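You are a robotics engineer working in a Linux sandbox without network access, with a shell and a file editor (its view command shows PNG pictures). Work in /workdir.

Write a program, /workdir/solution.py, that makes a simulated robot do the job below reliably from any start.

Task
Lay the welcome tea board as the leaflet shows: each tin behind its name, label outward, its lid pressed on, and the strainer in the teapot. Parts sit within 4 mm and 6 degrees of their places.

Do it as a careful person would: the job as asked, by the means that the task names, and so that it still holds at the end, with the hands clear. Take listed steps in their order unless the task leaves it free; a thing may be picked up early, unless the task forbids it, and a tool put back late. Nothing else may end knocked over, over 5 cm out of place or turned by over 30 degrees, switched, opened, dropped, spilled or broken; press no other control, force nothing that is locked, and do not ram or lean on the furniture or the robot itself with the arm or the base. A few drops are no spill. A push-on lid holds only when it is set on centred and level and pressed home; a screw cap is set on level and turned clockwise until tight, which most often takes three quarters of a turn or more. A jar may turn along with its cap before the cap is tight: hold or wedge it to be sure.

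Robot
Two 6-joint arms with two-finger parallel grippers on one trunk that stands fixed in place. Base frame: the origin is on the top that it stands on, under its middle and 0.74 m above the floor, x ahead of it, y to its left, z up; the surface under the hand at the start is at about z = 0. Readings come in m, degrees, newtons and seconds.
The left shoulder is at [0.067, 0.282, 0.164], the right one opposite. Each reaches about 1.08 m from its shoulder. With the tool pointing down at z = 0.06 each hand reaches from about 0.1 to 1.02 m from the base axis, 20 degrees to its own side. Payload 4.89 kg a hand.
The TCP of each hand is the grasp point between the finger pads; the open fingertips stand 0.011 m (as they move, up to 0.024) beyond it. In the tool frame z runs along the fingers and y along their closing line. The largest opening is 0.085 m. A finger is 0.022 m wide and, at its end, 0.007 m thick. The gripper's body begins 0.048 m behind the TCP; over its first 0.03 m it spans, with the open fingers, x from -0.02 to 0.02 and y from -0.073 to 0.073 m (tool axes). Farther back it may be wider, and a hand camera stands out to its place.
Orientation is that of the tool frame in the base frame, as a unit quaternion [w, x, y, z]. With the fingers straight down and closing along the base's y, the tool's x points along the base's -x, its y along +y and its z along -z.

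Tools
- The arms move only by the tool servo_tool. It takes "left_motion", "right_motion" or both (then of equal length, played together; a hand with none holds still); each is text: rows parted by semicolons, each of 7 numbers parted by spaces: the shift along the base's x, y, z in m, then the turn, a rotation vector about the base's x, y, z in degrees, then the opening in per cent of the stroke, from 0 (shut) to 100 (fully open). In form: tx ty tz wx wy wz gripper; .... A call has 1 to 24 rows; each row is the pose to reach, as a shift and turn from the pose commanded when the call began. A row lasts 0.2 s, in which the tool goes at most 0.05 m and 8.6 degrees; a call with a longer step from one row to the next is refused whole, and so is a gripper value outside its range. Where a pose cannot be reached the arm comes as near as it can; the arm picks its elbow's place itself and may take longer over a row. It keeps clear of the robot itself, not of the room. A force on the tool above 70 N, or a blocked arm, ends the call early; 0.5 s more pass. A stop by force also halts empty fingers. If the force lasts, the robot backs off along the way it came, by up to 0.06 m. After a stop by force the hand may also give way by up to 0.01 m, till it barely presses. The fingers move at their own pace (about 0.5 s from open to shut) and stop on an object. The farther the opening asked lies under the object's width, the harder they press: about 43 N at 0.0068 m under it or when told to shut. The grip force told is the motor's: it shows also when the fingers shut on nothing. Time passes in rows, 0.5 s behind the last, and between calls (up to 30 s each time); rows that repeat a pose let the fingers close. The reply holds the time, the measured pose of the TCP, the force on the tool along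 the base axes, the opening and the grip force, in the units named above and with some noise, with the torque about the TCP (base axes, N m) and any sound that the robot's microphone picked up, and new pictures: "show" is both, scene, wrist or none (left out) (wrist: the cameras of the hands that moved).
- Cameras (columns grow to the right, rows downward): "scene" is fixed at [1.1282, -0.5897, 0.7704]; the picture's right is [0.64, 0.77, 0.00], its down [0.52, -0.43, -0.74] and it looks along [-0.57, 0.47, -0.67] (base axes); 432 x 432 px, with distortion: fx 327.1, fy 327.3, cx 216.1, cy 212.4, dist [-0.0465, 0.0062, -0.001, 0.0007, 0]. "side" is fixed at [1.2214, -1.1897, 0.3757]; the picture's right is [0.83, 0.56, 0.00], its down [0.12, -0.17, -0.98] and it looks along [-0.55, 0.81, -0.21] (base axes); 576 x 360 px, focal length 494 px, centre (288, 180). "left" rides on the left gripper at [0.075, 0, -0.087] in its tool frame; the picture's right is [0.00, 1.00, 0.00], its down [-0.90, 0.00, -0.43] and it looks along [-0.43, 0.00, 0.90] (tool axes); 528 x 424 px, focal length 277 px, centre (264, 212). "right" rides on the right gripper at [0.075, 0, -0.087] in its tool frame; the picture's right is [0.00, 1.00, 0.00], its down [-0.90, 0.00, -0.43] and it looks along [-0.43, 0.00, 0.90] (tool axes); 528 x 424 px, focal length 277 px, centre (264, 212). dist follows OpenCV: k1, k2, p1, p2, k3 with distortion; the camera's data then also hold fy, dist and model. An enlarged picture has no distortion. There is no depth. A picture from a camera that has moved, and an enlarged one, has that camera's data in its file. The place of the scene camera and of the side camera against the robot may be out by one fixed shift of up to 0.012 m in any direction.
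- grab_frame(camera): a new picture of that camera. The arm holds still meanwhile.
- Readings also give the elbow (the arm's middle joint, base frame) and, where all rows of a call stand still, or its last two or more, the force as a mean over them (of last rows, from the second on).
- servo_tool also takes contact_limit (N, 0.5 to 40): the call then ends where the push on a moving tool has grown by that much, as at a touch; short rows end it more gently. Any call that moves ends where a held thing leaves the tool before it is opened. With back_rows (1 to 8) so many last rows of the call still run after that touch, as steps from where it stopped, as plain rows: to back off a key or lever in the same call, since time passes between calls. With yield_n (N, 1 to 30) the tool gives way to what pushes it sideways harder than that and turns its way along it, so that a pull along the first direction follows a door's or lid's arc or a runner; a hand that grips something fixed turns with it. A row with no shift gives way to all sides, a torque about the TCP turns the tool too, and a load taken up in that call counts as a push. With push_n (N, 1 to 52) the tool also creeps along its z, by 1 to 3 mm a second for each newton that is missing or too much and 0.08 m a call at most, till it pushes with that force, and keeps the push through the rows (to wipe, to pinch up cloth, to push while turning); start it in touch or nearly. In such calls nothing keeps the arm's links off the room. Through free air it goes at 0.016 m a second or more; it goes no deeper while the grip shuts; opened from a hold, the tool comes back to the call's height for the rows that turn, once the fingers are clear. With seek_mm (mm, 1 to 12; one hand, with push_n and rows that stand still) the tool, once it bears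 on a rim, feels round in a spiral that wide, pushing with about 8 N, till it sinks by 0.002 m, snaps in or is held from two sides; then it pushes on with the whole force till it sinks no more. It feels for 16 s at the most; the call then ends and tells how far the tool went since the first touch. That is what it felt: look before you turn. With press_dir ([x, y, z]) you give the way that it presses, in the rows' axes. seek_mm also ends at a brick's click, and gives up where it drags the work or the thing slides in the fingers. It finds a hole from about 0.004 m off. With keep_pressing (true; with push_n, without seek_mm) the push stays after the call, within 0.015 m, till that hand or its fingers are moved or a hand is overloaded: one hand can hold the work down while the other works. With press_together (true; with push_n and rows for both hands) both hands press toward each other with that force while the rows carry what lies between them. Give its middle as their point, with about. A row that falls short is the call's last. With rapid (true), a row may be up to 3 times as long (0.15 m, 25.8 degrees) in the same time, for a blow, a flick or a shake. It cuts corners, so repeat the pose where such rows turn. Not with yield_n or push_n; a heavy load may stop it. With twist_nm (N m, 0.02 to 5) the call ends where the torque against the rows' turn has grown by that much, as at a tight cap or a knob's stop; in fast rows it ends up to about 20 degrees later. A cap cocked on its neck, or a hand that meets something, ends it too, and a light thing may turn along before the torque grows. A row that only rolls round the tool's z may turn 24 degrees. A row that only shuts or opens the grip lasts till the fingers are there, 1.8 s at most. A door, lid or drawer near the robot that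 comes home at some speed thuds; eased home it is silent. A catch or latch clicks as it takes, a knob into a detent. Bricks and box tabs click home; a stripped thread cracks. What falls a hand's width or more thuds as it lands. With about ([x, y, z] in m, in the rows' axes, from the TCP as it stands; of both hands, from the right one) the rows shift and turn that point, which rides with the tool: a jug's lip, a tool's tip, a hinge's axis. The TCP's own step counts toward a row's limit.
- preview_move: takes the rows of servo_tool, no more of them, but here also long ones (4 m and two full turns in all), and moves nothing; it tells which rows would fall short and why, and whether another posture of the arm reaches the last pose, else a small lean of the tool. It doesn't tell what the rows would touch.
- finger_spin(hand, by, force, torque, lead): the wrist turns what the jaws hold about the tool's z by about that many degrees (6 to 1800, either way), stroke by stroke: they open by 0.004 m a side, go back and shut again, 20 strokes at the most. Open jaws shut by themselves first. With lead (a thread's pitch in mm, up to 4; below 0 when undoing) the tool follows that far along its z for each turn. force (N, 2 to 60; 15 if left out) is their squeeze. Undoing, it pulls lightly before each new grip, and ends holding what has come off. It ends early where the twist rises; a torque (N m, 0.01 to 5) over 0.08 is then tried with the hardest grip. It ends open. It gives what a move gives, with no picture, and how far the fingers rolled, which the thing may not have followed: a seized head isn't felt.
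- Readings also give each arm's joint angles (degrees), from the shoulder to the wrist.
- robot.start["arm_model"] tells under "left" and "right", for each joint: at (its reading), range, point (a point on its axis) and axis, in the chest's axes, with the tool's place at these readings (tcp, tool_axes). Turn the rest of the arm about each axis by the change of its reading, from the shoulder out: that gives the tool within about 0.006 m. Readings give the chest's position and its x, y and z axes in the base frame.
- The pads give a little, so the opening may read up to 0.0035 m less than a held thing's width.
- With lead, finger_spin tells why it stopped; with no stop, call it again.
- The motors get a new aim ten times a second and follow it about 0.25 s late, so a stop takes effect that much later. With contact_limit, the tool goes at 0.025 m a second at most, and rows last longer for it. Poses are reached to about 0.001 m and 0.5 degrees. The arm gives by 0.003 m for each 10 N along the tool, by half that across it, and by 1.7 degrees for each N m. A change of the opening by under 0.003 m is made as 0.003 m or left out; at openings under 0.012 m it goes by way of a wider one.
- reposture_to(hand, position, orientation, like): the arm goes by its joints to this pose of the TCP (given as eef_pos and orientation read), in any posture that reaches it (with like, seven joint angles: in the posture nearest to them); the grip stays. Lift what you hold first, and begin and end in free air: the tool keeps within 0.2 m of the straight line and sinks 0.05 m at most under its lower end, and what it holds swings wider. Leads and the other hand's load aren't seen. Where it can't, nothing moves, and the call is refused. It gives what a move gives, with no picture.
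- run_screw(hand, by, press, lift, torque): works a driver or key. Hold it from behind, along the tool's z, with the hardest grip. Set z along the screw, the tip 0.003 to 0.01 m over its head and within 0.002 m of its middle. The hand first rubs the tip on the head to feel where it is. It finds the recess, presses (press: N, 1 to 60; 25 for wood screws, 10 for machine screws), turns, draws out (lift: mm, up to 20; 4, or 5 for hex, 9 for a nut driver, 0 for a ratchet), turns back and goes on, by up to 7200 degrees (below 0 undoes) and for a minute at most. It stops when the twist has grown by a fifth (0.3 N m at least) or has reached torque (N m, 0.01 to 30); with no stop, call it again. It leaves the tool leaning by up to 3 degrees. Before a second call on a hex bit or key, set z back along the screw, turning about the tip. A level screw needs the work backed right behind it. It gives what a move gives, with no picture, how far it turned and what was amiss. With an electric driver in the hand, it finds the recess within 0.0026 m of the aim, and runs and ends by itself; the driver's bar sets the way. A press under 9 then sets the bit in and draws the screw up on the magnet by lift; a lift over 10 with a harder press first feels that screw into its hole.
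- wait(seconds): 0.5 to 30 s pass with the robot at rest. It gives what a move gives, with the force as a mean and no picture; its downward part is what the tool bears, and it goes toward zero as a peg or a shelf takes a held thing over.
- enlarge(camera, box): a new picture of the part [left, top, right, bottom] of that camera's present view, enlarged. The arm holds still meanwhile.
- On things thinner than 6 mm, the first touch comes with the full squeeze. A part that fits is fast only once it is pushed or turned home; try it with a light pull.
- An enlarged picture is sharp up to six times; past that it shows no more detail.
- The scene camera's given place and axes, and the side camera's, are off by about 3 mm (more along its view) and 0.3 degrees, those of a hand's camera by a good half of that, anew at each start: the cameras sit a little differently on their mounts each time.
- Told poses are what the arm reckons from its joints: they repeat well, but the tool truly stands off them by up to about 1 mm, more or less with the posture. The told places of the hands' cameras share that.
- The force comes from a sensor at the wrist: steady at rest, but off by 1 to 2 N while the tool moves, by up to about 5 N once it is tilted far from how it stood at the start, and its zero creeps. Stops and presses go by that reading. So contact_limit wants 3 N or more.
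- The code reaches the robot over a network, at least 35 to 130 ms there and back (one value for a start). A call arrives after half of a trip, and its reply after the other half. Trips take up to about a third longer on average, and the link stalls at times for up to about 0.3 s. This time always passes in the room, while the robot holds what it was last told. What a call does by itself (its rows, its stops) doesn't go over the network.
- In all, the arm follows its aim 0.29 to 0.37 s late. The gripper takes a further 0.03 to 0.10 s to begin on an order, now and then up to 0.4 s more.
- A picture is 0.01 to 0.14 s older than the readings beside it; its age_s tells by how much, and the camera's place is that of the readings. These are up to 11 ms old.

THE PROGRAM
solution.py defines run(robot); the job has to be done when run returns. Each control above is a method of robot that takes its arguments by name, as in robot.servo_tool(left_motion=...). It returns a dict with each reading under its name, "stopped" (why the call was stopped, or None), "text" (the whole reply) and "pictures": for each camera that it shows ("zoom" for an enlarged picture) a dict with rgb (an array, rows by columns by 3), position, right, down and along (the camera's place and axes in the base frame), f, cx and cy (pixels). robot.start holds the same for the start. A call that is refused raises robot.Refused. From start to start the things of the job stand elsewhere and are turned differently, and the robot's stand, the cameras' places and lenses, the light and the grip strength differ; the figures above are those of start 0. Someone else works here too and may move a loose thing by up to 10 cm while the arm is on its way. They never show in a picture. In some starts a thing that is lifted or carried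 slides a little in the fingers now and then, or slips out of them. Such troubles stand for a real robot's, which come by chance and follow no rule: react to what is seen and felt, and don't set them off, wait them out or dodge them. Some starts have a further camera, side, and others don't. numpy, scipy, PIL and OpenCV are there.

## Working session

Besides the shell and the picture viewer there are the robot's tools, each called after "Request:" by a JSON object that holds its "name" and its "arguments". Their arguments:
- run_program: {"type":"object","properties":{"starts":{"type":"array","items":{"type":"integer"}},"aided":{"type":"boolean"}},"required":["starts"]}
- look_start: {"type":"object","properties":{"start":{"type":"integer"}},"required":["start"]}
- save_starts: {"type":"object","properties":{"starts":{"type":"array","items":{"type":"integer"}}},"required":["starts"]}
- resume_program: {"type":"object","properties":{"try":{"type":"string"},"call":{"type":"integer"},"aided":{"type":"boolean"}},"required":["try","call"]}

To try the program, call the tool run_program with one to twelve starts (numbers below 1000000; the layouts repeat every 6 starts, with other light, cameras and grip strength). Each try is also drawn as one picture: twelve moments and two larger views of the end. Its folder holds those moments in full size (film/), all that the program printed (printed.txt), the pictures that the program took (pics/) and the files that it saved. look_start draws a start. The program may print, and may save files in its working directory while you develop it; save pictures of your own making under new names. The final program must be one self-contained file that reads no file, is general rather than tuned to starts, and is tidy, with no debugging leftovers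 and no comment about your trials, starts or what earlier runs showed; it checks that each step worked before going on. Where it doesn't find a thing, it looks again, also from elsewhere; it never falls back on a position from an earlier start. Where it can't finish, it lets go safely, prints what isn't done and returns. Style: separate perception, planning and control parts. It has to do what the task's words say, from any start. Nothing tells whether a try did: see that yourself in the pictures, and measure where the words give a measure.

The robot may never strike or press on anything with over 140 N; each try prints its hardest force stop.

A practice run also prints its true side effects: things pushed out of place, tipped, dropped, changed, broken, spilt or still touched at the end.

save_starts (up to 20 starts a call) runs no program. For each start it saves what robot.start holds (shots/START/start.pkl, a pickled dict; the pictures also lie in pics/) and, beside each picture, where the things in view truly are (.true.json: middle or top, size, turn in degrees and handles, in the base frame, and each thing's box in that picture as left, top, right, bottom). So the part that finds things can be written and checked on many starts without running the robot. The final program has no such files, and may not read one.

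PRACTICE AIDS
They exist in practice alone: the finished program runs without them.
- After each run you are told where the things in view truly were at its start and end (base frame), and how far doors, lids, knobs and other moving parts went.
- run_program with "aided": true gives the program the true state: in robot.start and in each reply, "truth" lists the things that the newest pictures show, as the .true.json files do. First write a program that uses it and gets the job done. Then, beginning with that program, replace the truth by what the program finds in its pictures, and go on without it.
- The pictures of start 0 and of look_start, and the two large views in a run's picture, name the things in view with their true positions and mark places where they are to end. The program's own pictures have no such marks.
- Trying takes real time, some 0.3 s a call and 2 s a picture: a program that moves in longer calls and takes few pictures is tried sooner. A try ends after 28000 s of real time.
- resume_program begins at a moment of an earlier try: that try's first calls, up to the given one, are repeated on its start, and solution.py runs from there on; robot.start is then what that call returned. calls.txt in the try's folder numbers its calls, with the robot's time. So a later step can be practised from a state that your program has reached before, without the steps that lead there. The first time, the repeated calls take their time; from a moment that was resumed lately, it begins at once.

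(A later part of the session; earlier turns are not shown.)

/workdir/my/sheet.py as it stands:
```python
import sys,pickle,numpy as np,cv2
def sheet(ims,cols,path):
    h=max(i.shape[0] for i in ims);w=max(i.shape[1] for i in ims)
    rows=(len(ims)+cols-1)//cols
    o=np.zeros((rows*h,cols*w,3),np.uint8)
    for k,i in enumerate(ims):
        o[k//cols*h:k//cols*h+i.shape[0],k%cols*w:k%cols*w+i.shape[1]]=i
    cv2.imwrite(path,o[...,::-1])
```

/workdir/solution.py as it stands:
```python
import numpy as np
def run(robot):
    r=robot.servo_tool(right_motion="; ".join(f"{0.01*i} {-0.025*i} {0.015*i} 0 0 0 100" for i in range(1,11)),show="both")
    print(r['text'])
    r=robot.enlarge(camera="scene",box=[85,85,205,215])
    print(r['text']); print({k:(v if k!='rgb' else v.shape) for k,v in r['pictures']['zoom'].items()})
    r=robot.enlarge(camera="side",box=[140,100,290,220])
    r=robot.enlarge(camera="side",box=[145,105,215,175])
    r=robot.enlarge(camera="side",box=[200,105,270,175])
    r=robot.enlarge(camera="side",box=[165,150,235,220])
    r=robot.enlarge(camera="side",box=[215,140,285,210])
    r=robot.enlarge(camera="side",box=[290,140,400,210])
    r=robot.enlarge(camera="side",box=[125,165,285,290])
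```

View /workdir/my/z.png

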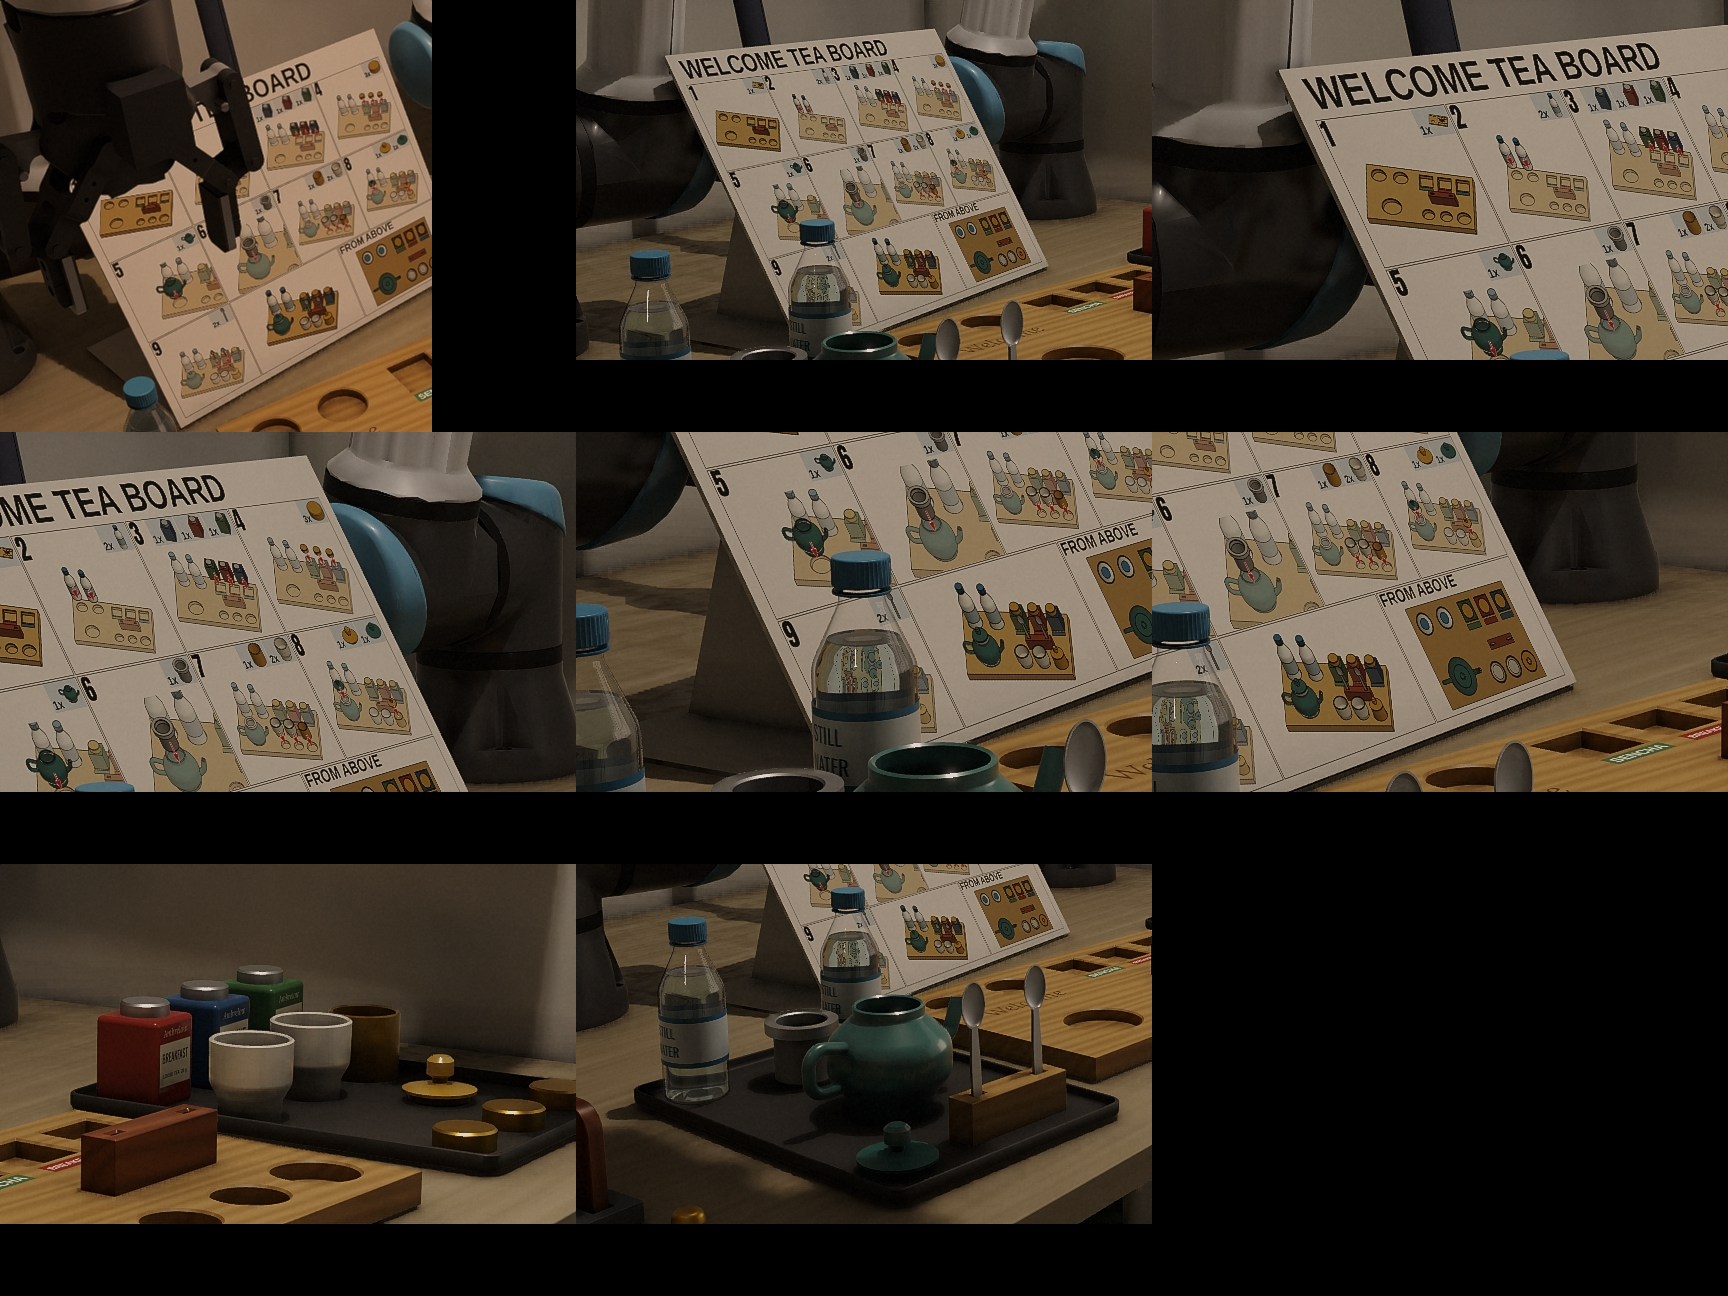

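View /workdir/runs/002_start0/film.png

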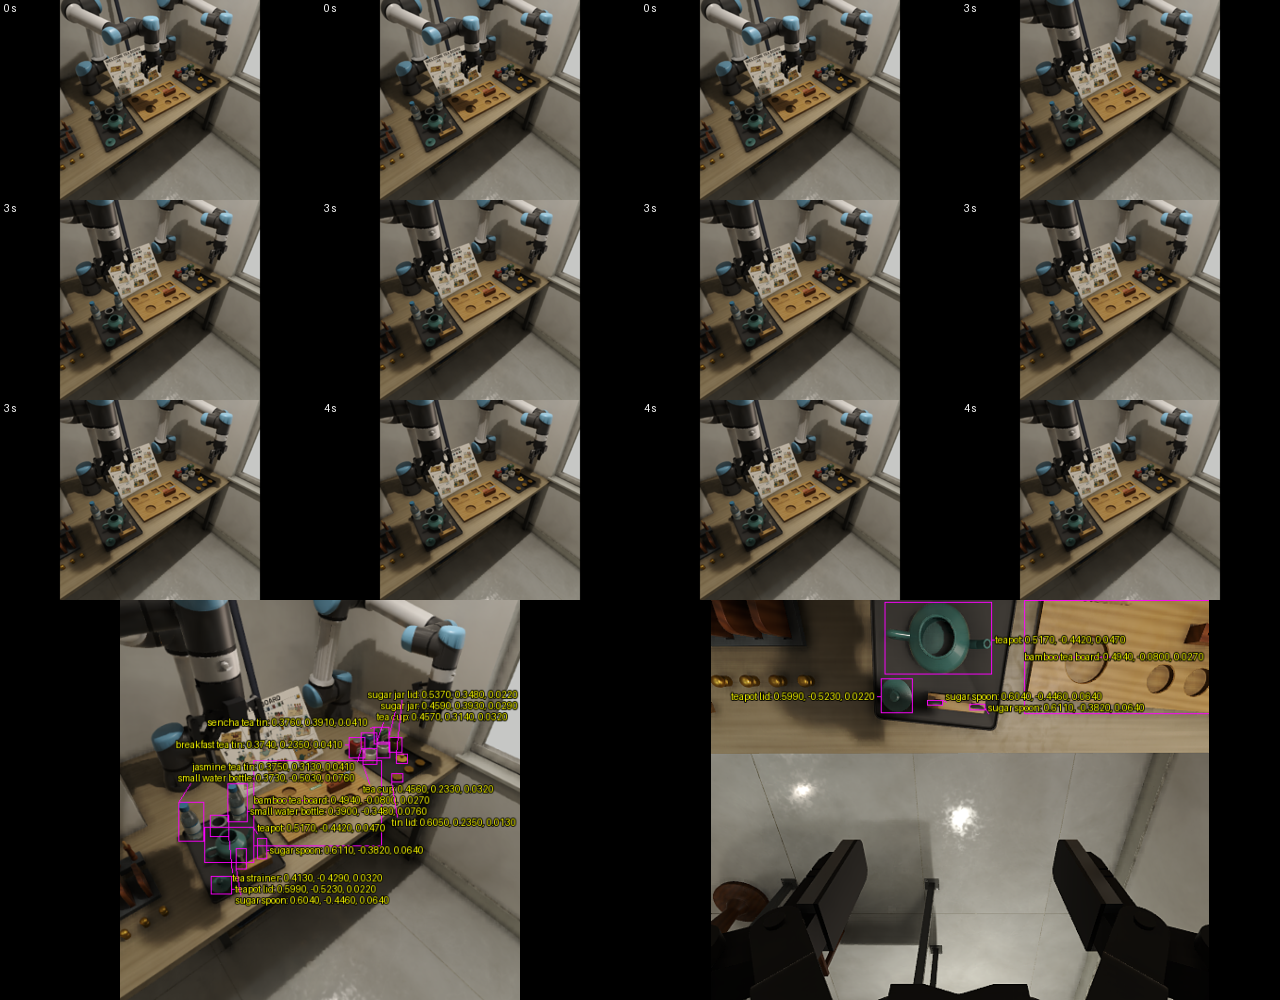

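```bash
cd /workdir && cat > my/explib.py <<'E'
import numpy as np, cv2, pickle, math
from scipy.spatial.transform import Rotation as Rot
DOWN=np.diag([-1.,1.,-1.])
def rz(d): return Rot.from_euler('z',d,degrees=True).as_matrix()
def ry(d): return Rot.from_euler('y',d,degrees=True).as_matrix()
def rx(d): return Rot.from_euler('x',d,degrees=True).as_matrix()
def att(yaw=0,pitch=0): return rz(yaw)@ry(pitch)@DOWN
CAM=np.array([0.075,0,-0.087])
class Ex:
    def __init__(s,robot):
        s.r=robot; s.last=robot.start; s.grip={'left':100,'right':100}; s.log=[]
    def pose(s,h):
        q=s.last[h+'_orientation']
        return np.array(s.last[h+'_eef_pos']),Rot.from_quat([q[1],q[2],q[3],q[0]]).as_matrix()
    def move(s,h,p=None,R=None,g=None,step=0.04,hold=0,**kw):
        p0,R0=s.pose(h)
        p=p0 if p is None else np.array(p,float); R=R0 if R is None else R
        if g is not None: s.grip[h]=g
        d=p-p0; w=Rot.from_matrix(R@R0.T).as_rotvec(degrees=True)
        n=max(1,math.ceil(np.linalg.norm(d)/step),math.ceil(np.linalg.norm(w)/8))
        if n+hold>24:
            s.move(h,p0+d/2,Rot.from_rotvec(w/2,degrees=True).as_matrix()@R0,step=step,**kw)
            return s.move(h,p,R,step=step,hold=hold,**kw)
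        rows=[np.r_[d*k/n,w*k/n,s.grip[h]] for k in list(range(1,n+1))+[n]*hold]
        s.last=s.r.servo_tool(**{h+'_motion':'; '.join(' '.join(f'{v:.5f}' for v in r) for r in rows)},**kw)
        if s.last['stopped']: print('STOP',h,s.last['stopped'])
        return s.last
    def cam_to(s,h,c,R):
        return s.move(h,np.array(c)-R@CAM,R,hold=1)
    def shot(s,h,tag,box=None):
        r=s.r.grab_frame(camera=h) if box is None else s.r.enlarge(camera=h,box=[int(round(b)) for b in box])
        pic=list(r['pictures'].values())[0]
        e=dict(tag=tag,hand=h,pic=pic,box=box,truth=r.get('truth'))
        if h in('left','right'): e['pose']=s.pose(h); e['gap']=s.last[h+'_finger_gap']
        s.log.append(e)
        return pic
    def zoom_at(s,h,tag,P,k):
        p,R=s.pose(h); c=p+R@CAM
        ax=np.array([[0,1,0],[-0.9022,0,-0.4314],[-0.4314,0,0.9022]])@R.T
        v=ax@(np.array(P)-c); u=264+277.1*v[0]/v[2]; w=212+277.1*v[1]/v[2]
        W,H=264/k,212/k
        u=np.clip(u,W,528-W); w=np.clip(w,H,424-H)
        return s.shot(h,tag,[u-W,w-H,u+W,w+H])
    def save(s,name): pickle.dump(s.log,open(name,'wb'))
E
cat > my/e1.py <<'E'
def run(robot):
    x=Ex(robot)
    x.move('right',[0.55,-0.1,0.36])
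    x.cam_to('right',[0.56,-0.08,0.36],att(0,68))
    print(x.last['text'])
    x.shot('right','leaf')
    for b in [(150,100,270,196),(260,100,380,196),(150,180,270,276),(260,180,380,276)]:
        x.shot('right','leafz',b)
    x.cam_to('right',[0.49,-0.08,0.42],att(0,25.5))
    x.shot('right','board')
    x.zoom_at('right','boardz',[0.49,-0.08,0.02],1.6)
    x.cam_to('right',[0.50,-0.44,0.42],att(0,25.5))
    x.shot('right','trayR')
    x.zoom_at('right','trayRz',[0.49,-0.44,0.05],1.8)
    x.cam_to('left',[0.50,0.31,0.40],att(0,25.5))
    x.shot('left','trayL')
    x.zoom_at('left','trayLz',[0.49,0.31,0.03],1.8)
    x.save('e1.pkl')
E
cat my/explib.py my/e1.py > solution.py
```

```text
(no output)
```

Request:
{"name": "run_program", "arguments": {"starts": [0], "aided": true}}

```text
start 0: the program ran to its end; ended at 12 s after 16 calls; force stops 0; side effects: none; picture: runs/003_start0/film.png
truly, at the start (base frame, m): bamboo tea board middle [0.494, -0.08, 0.027], turned 85.0 degrees; small water bottle middle [0.373, -0.503, 0.076], turned 84.0 degrees; small water bottle middle [0.39, -0.348, 0.076], turned 84.0 degrees; sencha tea tin middle [0.376, 0.391, 0.041], turned 89.0 degrees; breakfast tea tin middle [0.374, 0.235, 0.041], turned 89.0 degrees; jasmine tea tin middle [0.375, 0.313, 0.041], turned 89.0 degrees; teapot middle [0.517, -0.442, 0.047], turned 84.0 degrees; tea strainer middle [0.413, -0.429, 0.032], turned 84.0 degrees; teapot lid middle [0.599, -0.523, 0.022], turned 84.0 degrees; tea cup middle [0.456, 0.233, 0.032], turned 89.0 degrees; tea cup middle [0.457, 0.314, 0.032], turned 89.0 degrees; sugar jar middle [0.459, 0.393, 0.029], turned 89.0 degrees; sugar jar lid middle [0.537, 0.348, 0.022], turned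 89.0 degrees; sugar spoon middle [0.604, -0.446, 0.064], turned 84.0 degrees; sugar spoon middle [0.611, -0.382, 0.064], turned 84.0 degrees; tin lid middle [0.605, 0.235, 0.013], turned 179.0 degrees
truly, at the end (base frame, m): bamboo tea board middle [0.494, -0.08, 0.027], turned 85.0 degrees; small water bottle middle [0.373, -0.503, 0.076], turned 84.0 degrees; small water bottle middle [0.39, -0.348, 0.076], turned 84.0 degrees; sencha tea tin middle [0.376, 0.391, 0.041], turned 89.0 degrees; breakfast tea tin middle [0.374, 0.235, 0.041], turned 89.0 degrees; jasmine tea tin middle [0.375, 0.313, 0.041], turned 89.0 degrees; teapot middle [0.517, -0.442, 0.047], turned 84.0 degrees; tea strainer middle [0.413, -0.429, 0.032], turned 84.0 degrees; teapot lid middle [0.599, -0.523, 0.022], turned 84.0 degrees; tea cup middle [0.456, 0.233, 0.032], turned 89.0 degrees; tea cup middle [0.457, 0.314, 0.032], turned 89.0 degrees; sugar jar middle [0.459, 0.393, 0.029], turned 89.0 degrees; sugar jar lid middle [0.537, 0.348, 0.022], turned 89.0 degrees; sugar spoon middle [0.604, -0.446, 0.064], turned 84.0 degrees; sugar spoon middle [0.611, -0.382, 0.064], turned 84.0 degrees; tin lid middle [0.605, 0.235, 0.013], turned 179.0 degrees
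STOP right stopped in row 10 (right hand): the arm was blocked (upper arm on something outside); the commanded pose is now the measured one
time: 4.1
left_eef_pos: [0.6411, 0.315, 0.2495]
left_orientation: [0.0, 0.0, 1.0, 0.0]
left_ft_force: [-0.3, 0.2, 0.0]
left_wrist_torque: [-0.03, -0.04, -0.01]
left_finger_gap: 0.0853
left_gripper_force: 0.1
left_joint angles: [-2.9, 12.6, 0.0, 90.2, 102.9, 90.0, -2.8]
left_elbow: [0.1528, 0.4181, 0.579]
right_eef_pos: [0.5067, -0.0796, 0.2639]
right_orientation: [-0.544, 0.0, 0.839, 0.001]
right_ft_force: [-0.5, 1.2, -1.3]
right_wrist_torque: [-0.06, 0.18, 0.28]
right_finger_gap: 0.0853
right_gripper_force: 0.1
right_joint angles: [16.6, 45.4, 0.0, 45.9, 26.4, 74.7, 6.8]
right_elbow: [0.348, -0.3262, 0.462]
right joints allow a turn about the tool's z of: [160.0, -180.0]
the right upper arm leant on something, up to 76 N
chest position: [-0.0, 0.0001, 0.164]
chest axes: [[1.0, 0.0001, 0.0004], [-0.0001, 1.0, -0.0004], [-0.0004, 0.0004, 1.0]]
hardest press of base, trunk or arm so far: 76 N
stops so far: 1
stopped in row 10 (right hand): the arm was blocked (upper arm on something outside); the commanded pose is now the measured one
```

```bash
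cd /workdir && ls runs/003_start0 runs/003_start0/film runs/003_start0/pics; cat > my/show.py <<'E'
import sys,pickle
sys.path.insert(0,'/workdir/my')
from sheet import *
L=pickle.load(open(sys.argv[1],'rb'))
idx=eval(sys.argv[2]) if len(sys.argv)>2 else range(len(L))
cols=int(sys.argv[3]) if len(sys.argv)>3 else 3
ims=[]
for i in idx:
    im=L[i]['pic']['rgb'].copy()
    cv2.putText(im,f"{i} {L[i]['tag']}",(4,14),0,0.5,(255,255,0),1)
    ims.append(im)
sheet(ims,cols,'/workdir/my/z.png')
E
python3 my/show.py runs/003_start0/e1.pkl
```

```text
runs/003_start0:
calls.txt
e1.pkl
film
film.png
pics
printed.txt
solution.py

runs/003_start0/film:
00_0s.png
01_0s.png
02_7s.png
03_7s.png
04_7s.png
05_7s.png
06_12s.png
07_12s.png
08_12s.png
09_12s.png
10_12s.png
11_12s.png

runs/003_start0/pics:
000_left.json
000_left.png
000_right.json
000_right.png
000_scene.json
000_scene.png
000_side.json
000_side.png
003_right.json
003_right.png
004_zoom.json
004_zoom.png
005_zoom.json
005_zoom.png
006_zoom.json
006_zoom.png
007_zoom.json
007_zoom.png
010_right.json
010_right.png
011_zoom.json
011_zoom.png
013_right.json
013_right.png
014_zoom.json
014_zoom.png
017_left.json
017_left.png
018_zoom.json
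018_zoom.png
```

View /workdir/my/z.png

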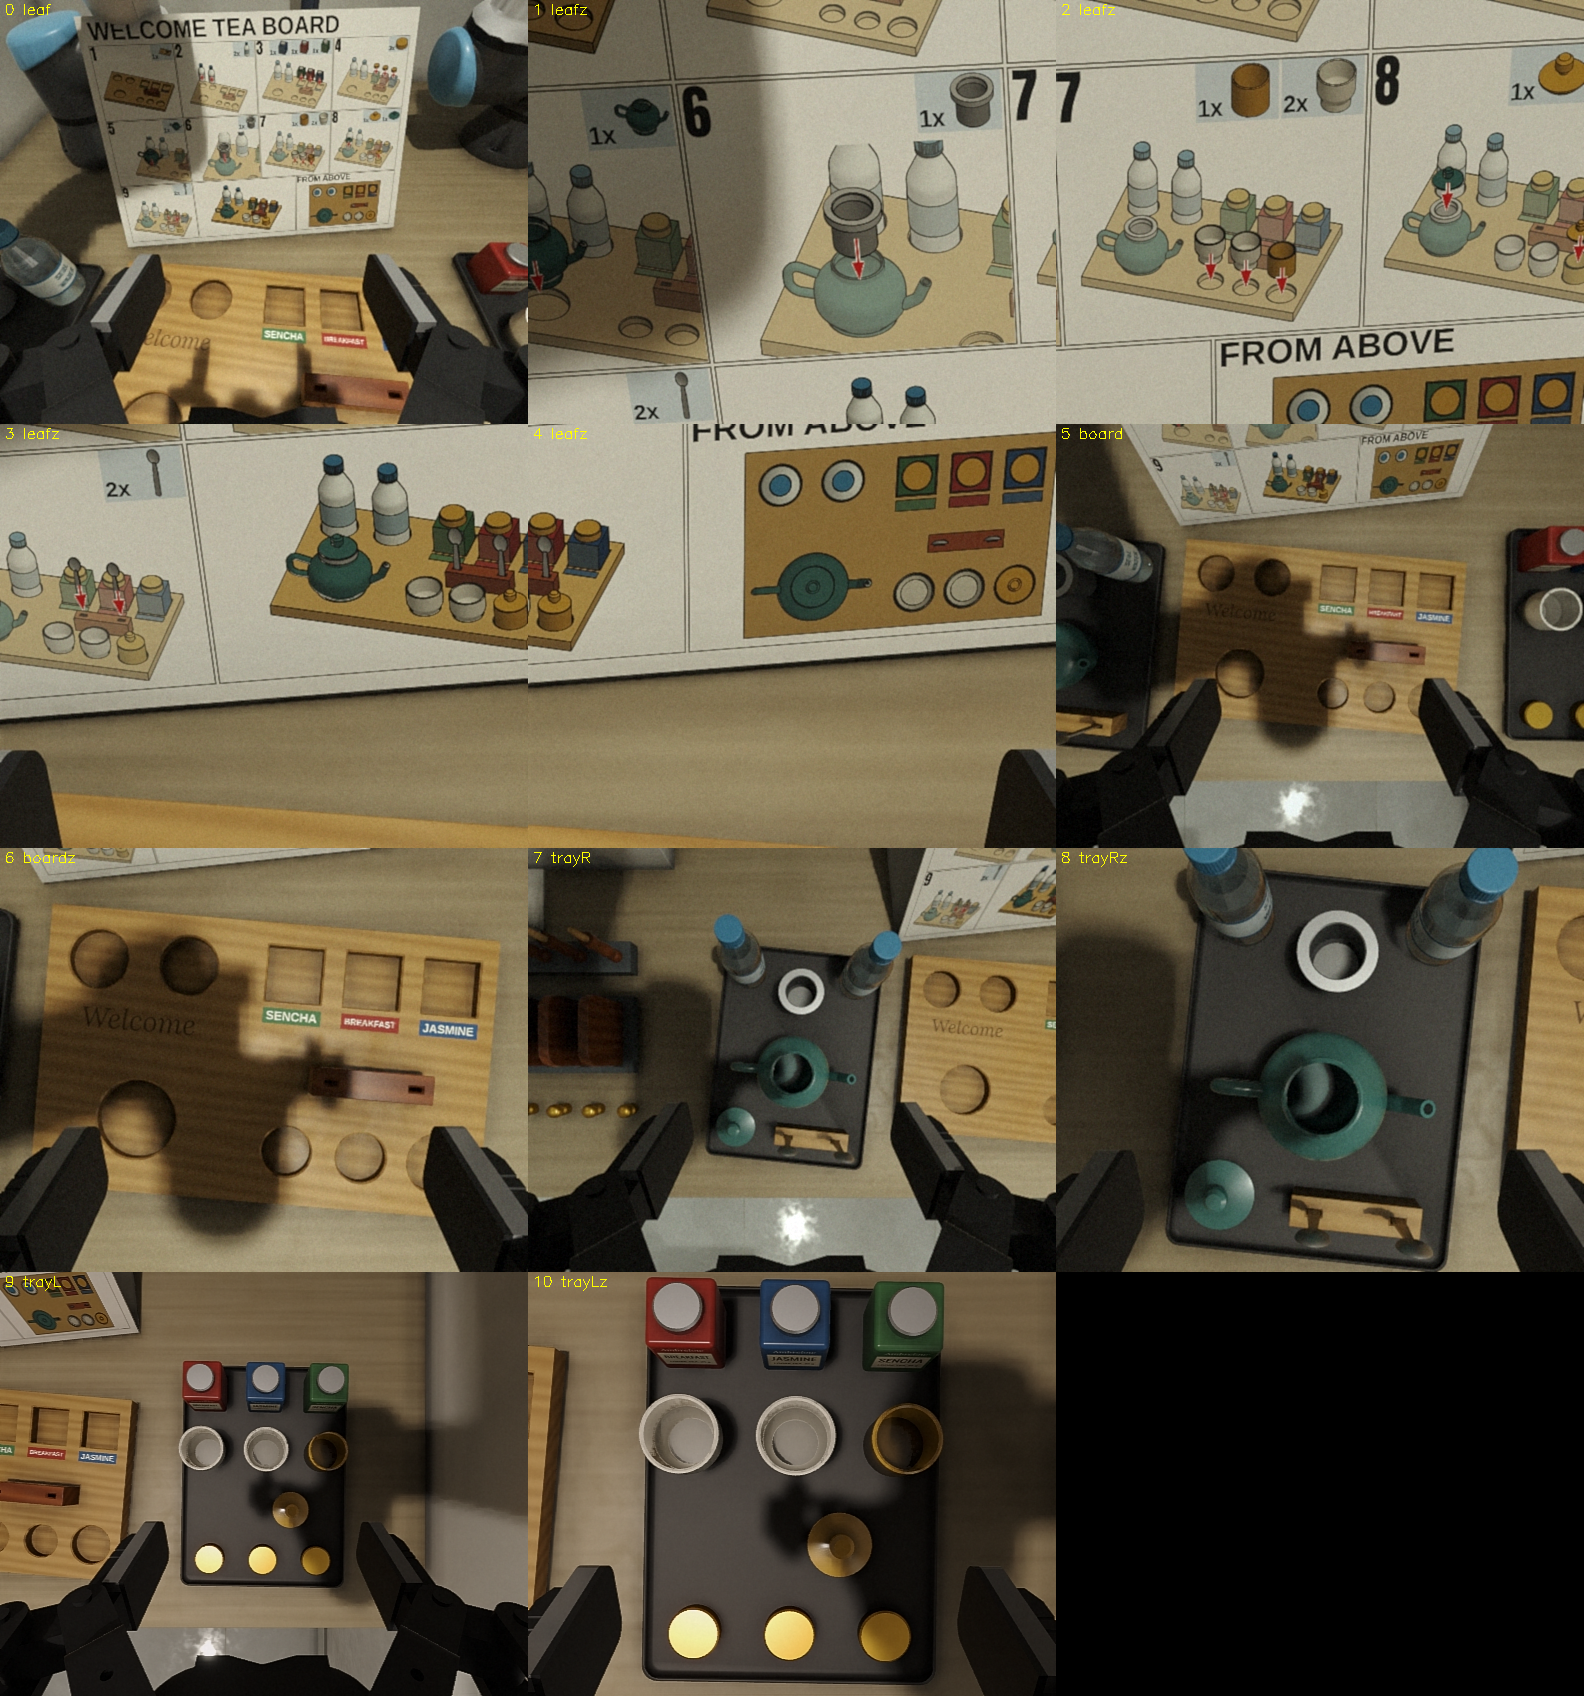

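View /workdir/runs/003_start0/film.png

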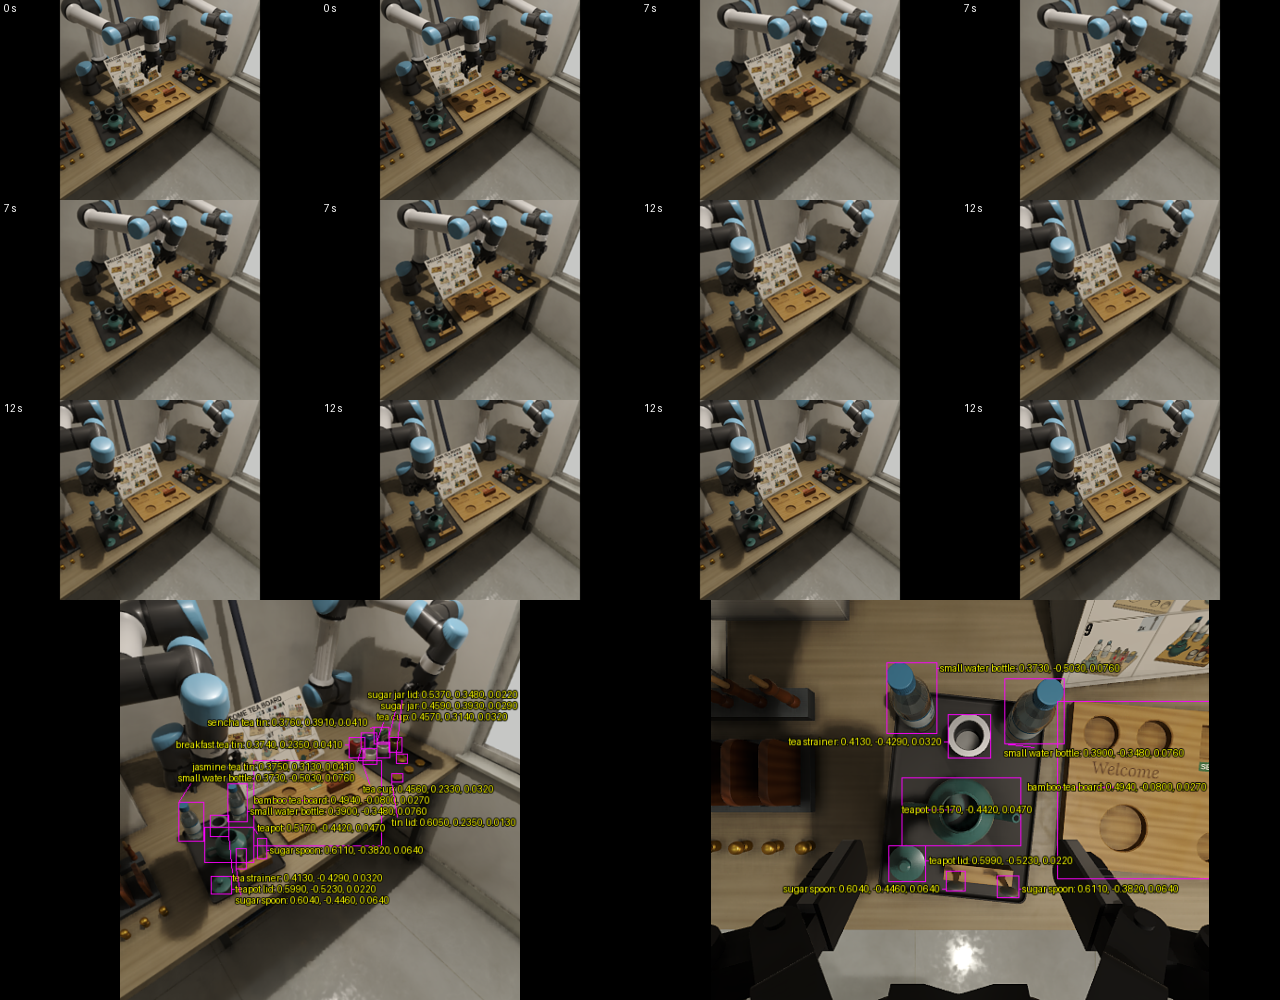

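```bash
cd /workdir && cat > my/geo.py <<'E'
import numpy as np,cv2,pickle,sys
sys.path.insert(0,'/workdir/my')
from sheet import sheet
def axes(p): return np.array([p['right'],p['down'],p['along']],float)
def ray(p,u,v):
    x=(u-p['cx'])/p['f'];y=(v-p['cy'])/p.get('fy',p['f'])
    if 'dist' in p:
        x,y=cv2.undistortPoints(np.array([[[x,y]]],float),np.eye(3),np.array(p['dist'],float))[0,0]
    d=axes(p).T@np.array([x,y,1.]);return d/np.linalg.norm(d)
def hit(p,u,v,z):
    d=ray(p,u,v);return p['position']+d*(z-p['position'][2])/d[2]
def tri(obs):
    A=np.zeros((3,3));b=np.zeros(3)
    for p,u,v in obs:
        d=ray(p,u,v);M=np.eye(3)-np.outer(d,d);A+=M;b+=M@p['position']
    return np.linalg.solve(A,b)
def proj(p,P):
    v=(np.atleast_2d(P)-p['position'])@axes(p).T
    return np.c_[p['cx']+p['f']*v[:,0]/v[:,2],p['cy']+p.get('fy',p['f'])*v[:,1]/v[:,2]]
def ortho(p,z,x0,x1,y0,y1,res):
    X,Y=np.meshgrid(np.arange(x0,x1,res),np.arange(y0,y1,res),indexing='ij')
    P=np.c_[X.ravel(),Y.ravel(),np.full(X.size,z)]
    v=(P-p['position'])@axes(p).T
    x=v[:,0]/v[:,2];y=v[:,1]/v[:,2]
    if 'dist' in p:
        k=p['dist'];r2=x*x+y*y;s=1+k[0]*r2+k[1]*r2*r2;x=x*s;y=y*s
    u=(p['cx']+p['f']*x-0.5).reshape(X.shape).astype('f4');w=(p['cy']+p.get('fy',p['f'])*y-0.5).reshape(X.shape).astype('f4')
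    return cv2.remap(p['rgb'],u,w,cv2.INTER_CUBIC)
E
python3 -c "
import sys;sys.path.insert(0,'my')
from geo import *
import json
np.set_printoptions(precision=4,suppress=True)
L=pickle.load(open('runs/003_start0/e1.pkl','rb'))
p=L[0]['pic']
s=json.load(open('runs/002_start0/pics/003_zoom.json'));s={k:np.array(v) for k,v in s.items()}
print('BL',hit(p,129,247,0.003),'BR',hit(p,394,227,0.003))
print('TL',tri([(p,76,14),(s,666-576,55)]),'TR',tri([(p,419,8),(s,938-576,29)]),'BR',tri([(p,394,227),(s,1047-576,268)]))
ims=[]
for k in range(6):
    d=pickle.load(open(f'shots/{k}/start.pkl','rb'))
    o=ortho(d['pictures']['scene'],0.0,0.0,0.8,-0.8,0.6,0.002)
    for x in np.arange(0.1,0.8,0.1): o[int(x/0.002+.5),::4]=(255,255,0)
    for y in np.arange(-0.7,0.6,0.1): o[::4,int((y+.8)/0.002+.5)]=(255,255,0)
    ims.append(o)
sheet(ims,2,'my/z.png')
"
```

```text
BL [ 0.3176 -0.2895  0.003 ] BR [0.2786 0.1356 0.003 ]
TL [ 0.1706 -0.2988  0.2674] TR [0.1432 0.1124 0.2671] BR [0.2762 0.1371 0.0004]
```

View /workdir/my/z.png

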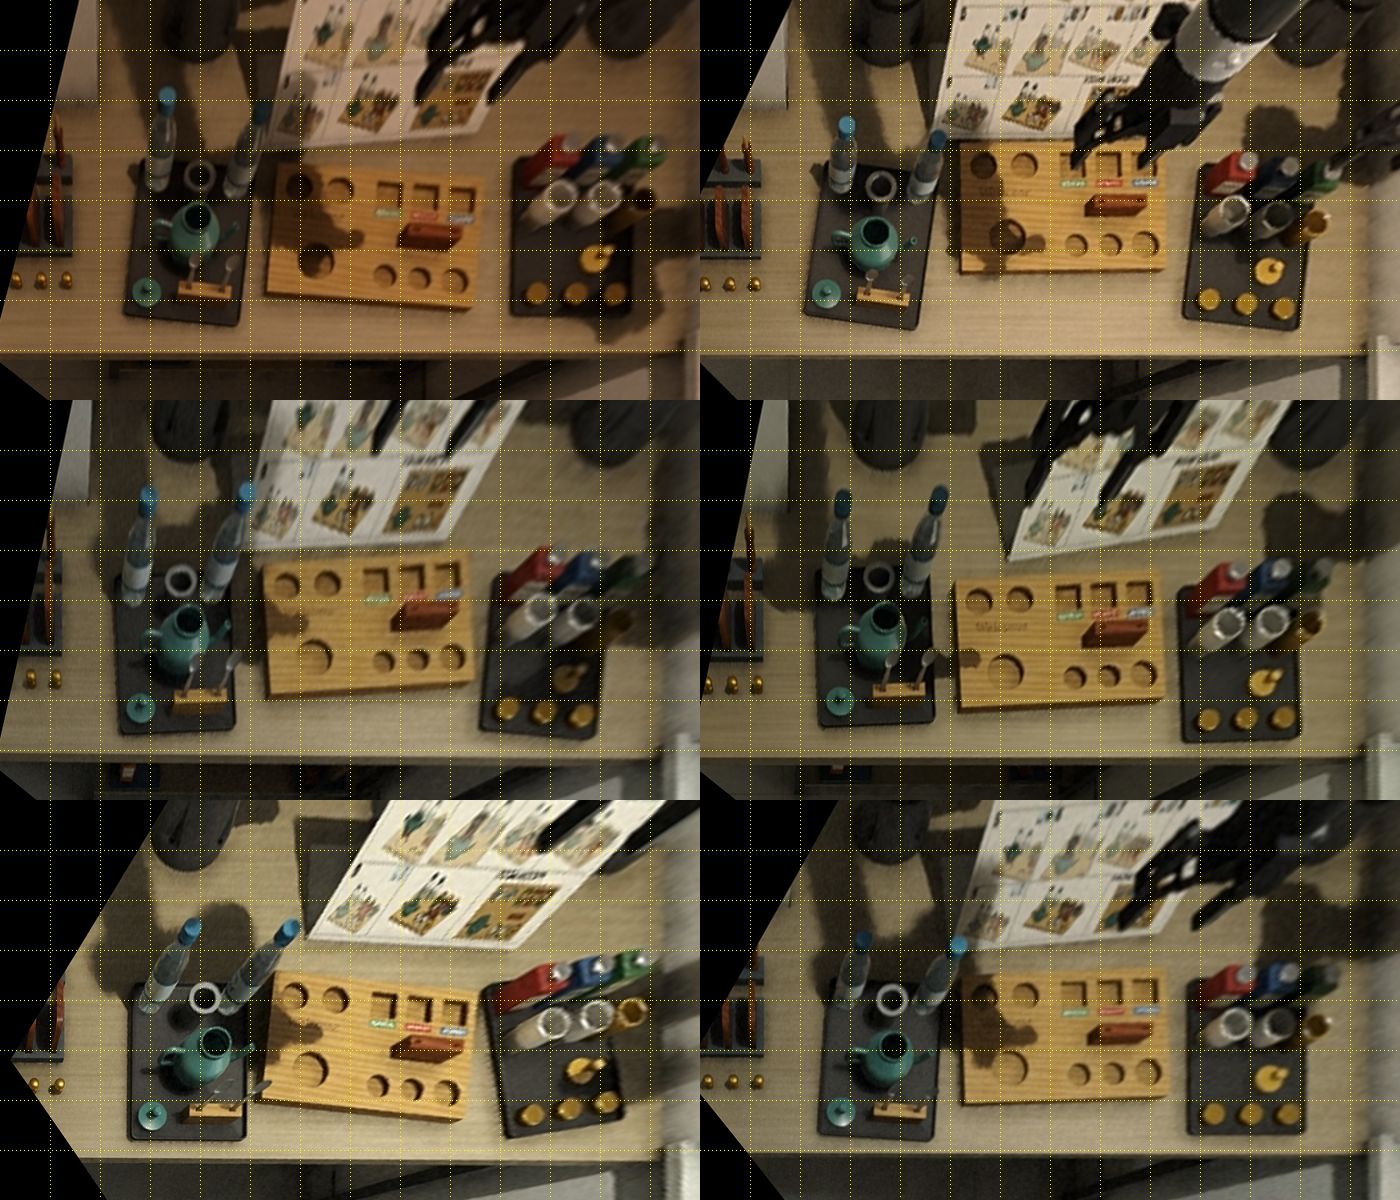

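```bash
cd /workdir && python3 -c "
import sys;sys.path.insert(0,'my')
from geo import *
ims=[]
for k in range(6,12):
    d=pickle.load(open(f'shots/{k}/start.pkl','rb'))
    ims.append(d['pictures']['scene']['rgb'])
sheet(ims,3,'my/z.png')
"
```

```text
(no output)
```

View /workdir/my/z.png

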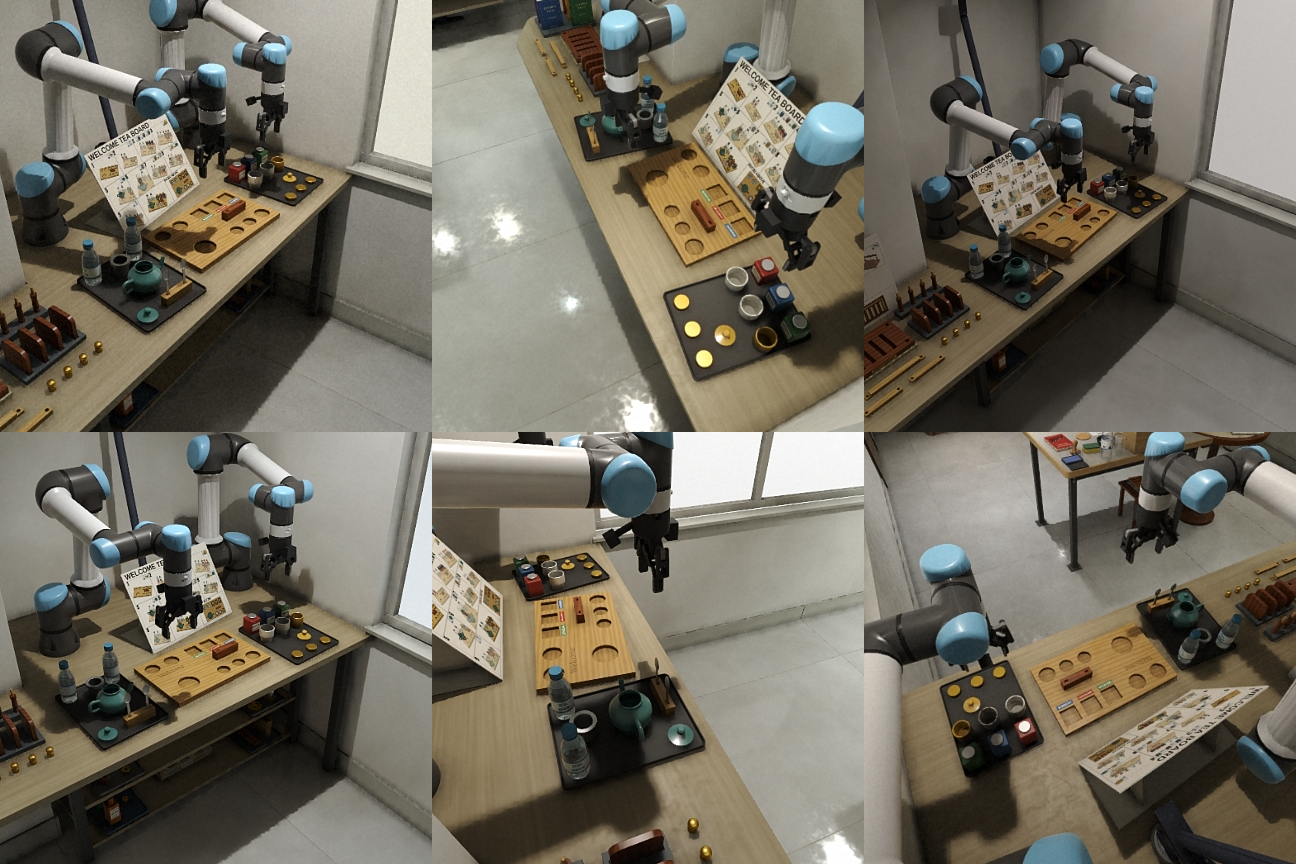

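View /workdir/my/si.png

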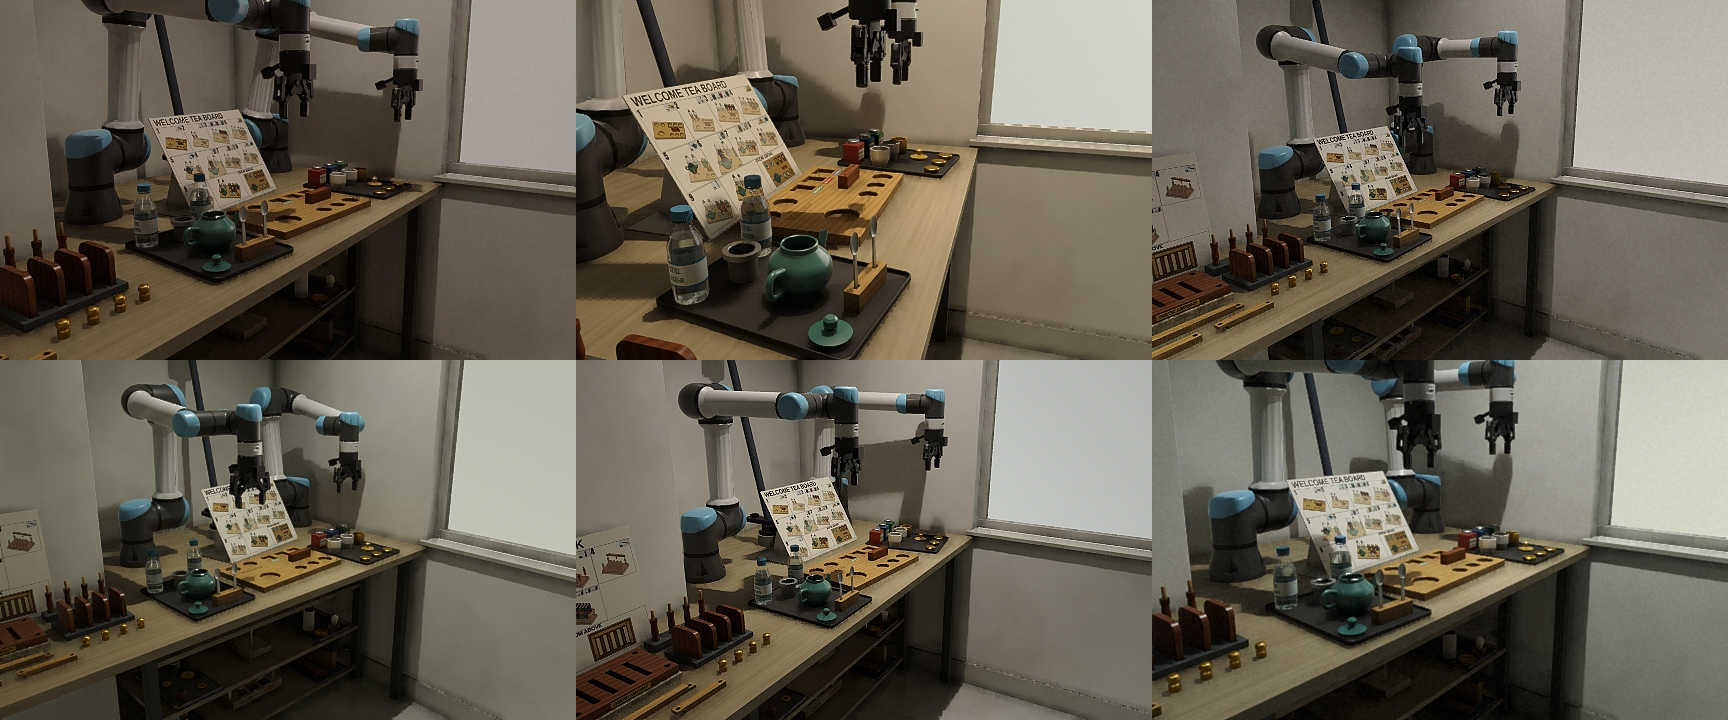

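```bash
cd /workdir && cat > my/leaf.py <<'E'
import sys;sys.path.insert(0,'my')
from geo import *
from scipy.optimize import minimize
from scipy.ndimage import map_coordinates
np.set_printoptions(precision=4,suppress=True)
def projd(p,P):
    v=(np.atleast_2d(P)-p['position'])@axes(p).T
    x=v[:,0]/v[:,2];y=v[:,1]/v[:,2]
    if 'dist' in p:
        k=p['dist'];r2=x*x+y*y;s=1+k[0]*r2+k[1]*r2*r2;x=x*s;y=y*s
    return np.c_[p['cx']+p['f']*x-.5,p['cy']+p.get('fy',p['f'])*y-.5]
def corners(q,W=0.426,Lh=0.303,lean=27):
    x,y,a=q; a=np.radians(a); u=np.array([-np.sin(a),np.cos(a),0]); n=np.array([np.cos(a),np.sin(a),0])
    up=-n*np.sin(np.radians(lean))+np.array([0,0,np.cos(np.radians(lean))])
    c=np.array([x,y,0.002])
    return np.array([c-u*W/2,c+u*W/2,c+u*W/2+up*Lh,c-u*W/2+up*Lh])
def score(q,pics,d,**k):
    C=corners(q,**k);s=0
    for p,g in pics:
        uv=projd(p,C);cen=uv.mean(0)
        for i in range(4):
            a,b=uv[i],uv[(i+1)%4];t=(b-a)/np.linalg.norm(b-a);n=np.array([-t[1],t[0]])
            if n@(cen-a)<0:n=-n
            P=a+(b-a)*np.linspace(0.02,0.98,40)[:,None]
            f=lambda Q:map_coordinates(g,Q.T[::-1],order=1,mode='nearest')
            s+=np.tanh((f(P+n*d)-f(P-n*d))/0.5).mean()
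    return s
init=[(0.298,-0.077,5),(0.277,-0.12,0),(0.292,-0.11,3),(0.288,0.028,9),(0.285,0.022,-3),(0.284,-0.092,4)]
ims=[]
for k in range(6):
    pics=[]
    for s in (k,k+6):
        d=pickle.load(open(f'shots/{s}/start.pkl','rb'))
        for c in ('scene','side'):
            p=d['pictures'][c];pics.append((p,cv2.GaussianBlur(np.log(p['rgb'][...,2].astype('f4')+8),(0,0),0.7)))
    q=np.array(init[k]+(0.426,0.303,27),float)
    for dd in (4,2,1):
        r=minimize(lambda q:-score(q[:3],pics,dd,W=q[3],Lh=q[4],lean=q[5]),q,method='Nelder-Mead',options=dict(initial_simplex=np.vstack([q,q+np.diag([.01,.01,2,.004,.004,1])]),maxfev=500));q=r.x
    C=corners(q[:3],*q[3:]);print(k,q,-r.fun,'TL',C[3],'TR',C[2])
    im=pics[0][0]['rgb'].copy();cv2.polylines(im,[np.round(projd(pics[0][0],C)).astype(int)],True,(255,0,255));ims.append(im[:300])
sheet(ims,3,'my/z.png')
E
python3 my/leaf.py
```

```text
0 [ 0.2874 -0.0622  4.0804  0.4226  0.3034 30.4551] 7.559825420379639 TL [ 0.1491 -0.2839  0.2635] TR [0.119  0.1376 0.2635]
1 [ 0.2713 -0.129   0.3369  0.4213  0.3017 30.183 ] 9.279254913330078 TL [ 0.1209 -0.3405  0.2628] TR [0.1184 0.0808 0.2628]
2 [ 0.2881 -0.1193  3.799   0.4244  0.3041 29.4374] 8.78770923614502 TL [ 0.153  -0.3409  0.2668] TR [0.1249 0.0826 0.2668]
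3 [ 0.2897  0.0174  9.8909  0.421   0.3032 28.3378] 9.326583862304688 TL [ 0.1841 -0.2147  0.2688] TR [0.1118 0.2001 0.2688]
4 [ 0.2765  0.0311 -2.2253  0.425   0.3    28.6384] 8.261369705200195 TL [ 0.1246 -0.1756  0.2653] TR [0.1411 0.2491 0.2653]
5 [ 0.2899 -0.0963  5.2215  0.421   0.3045 30.49  ] 9.05151081085205 TL [ 0.1552 -0.32    0.2644] TR [0.1169 0.0993 0.2644]
```

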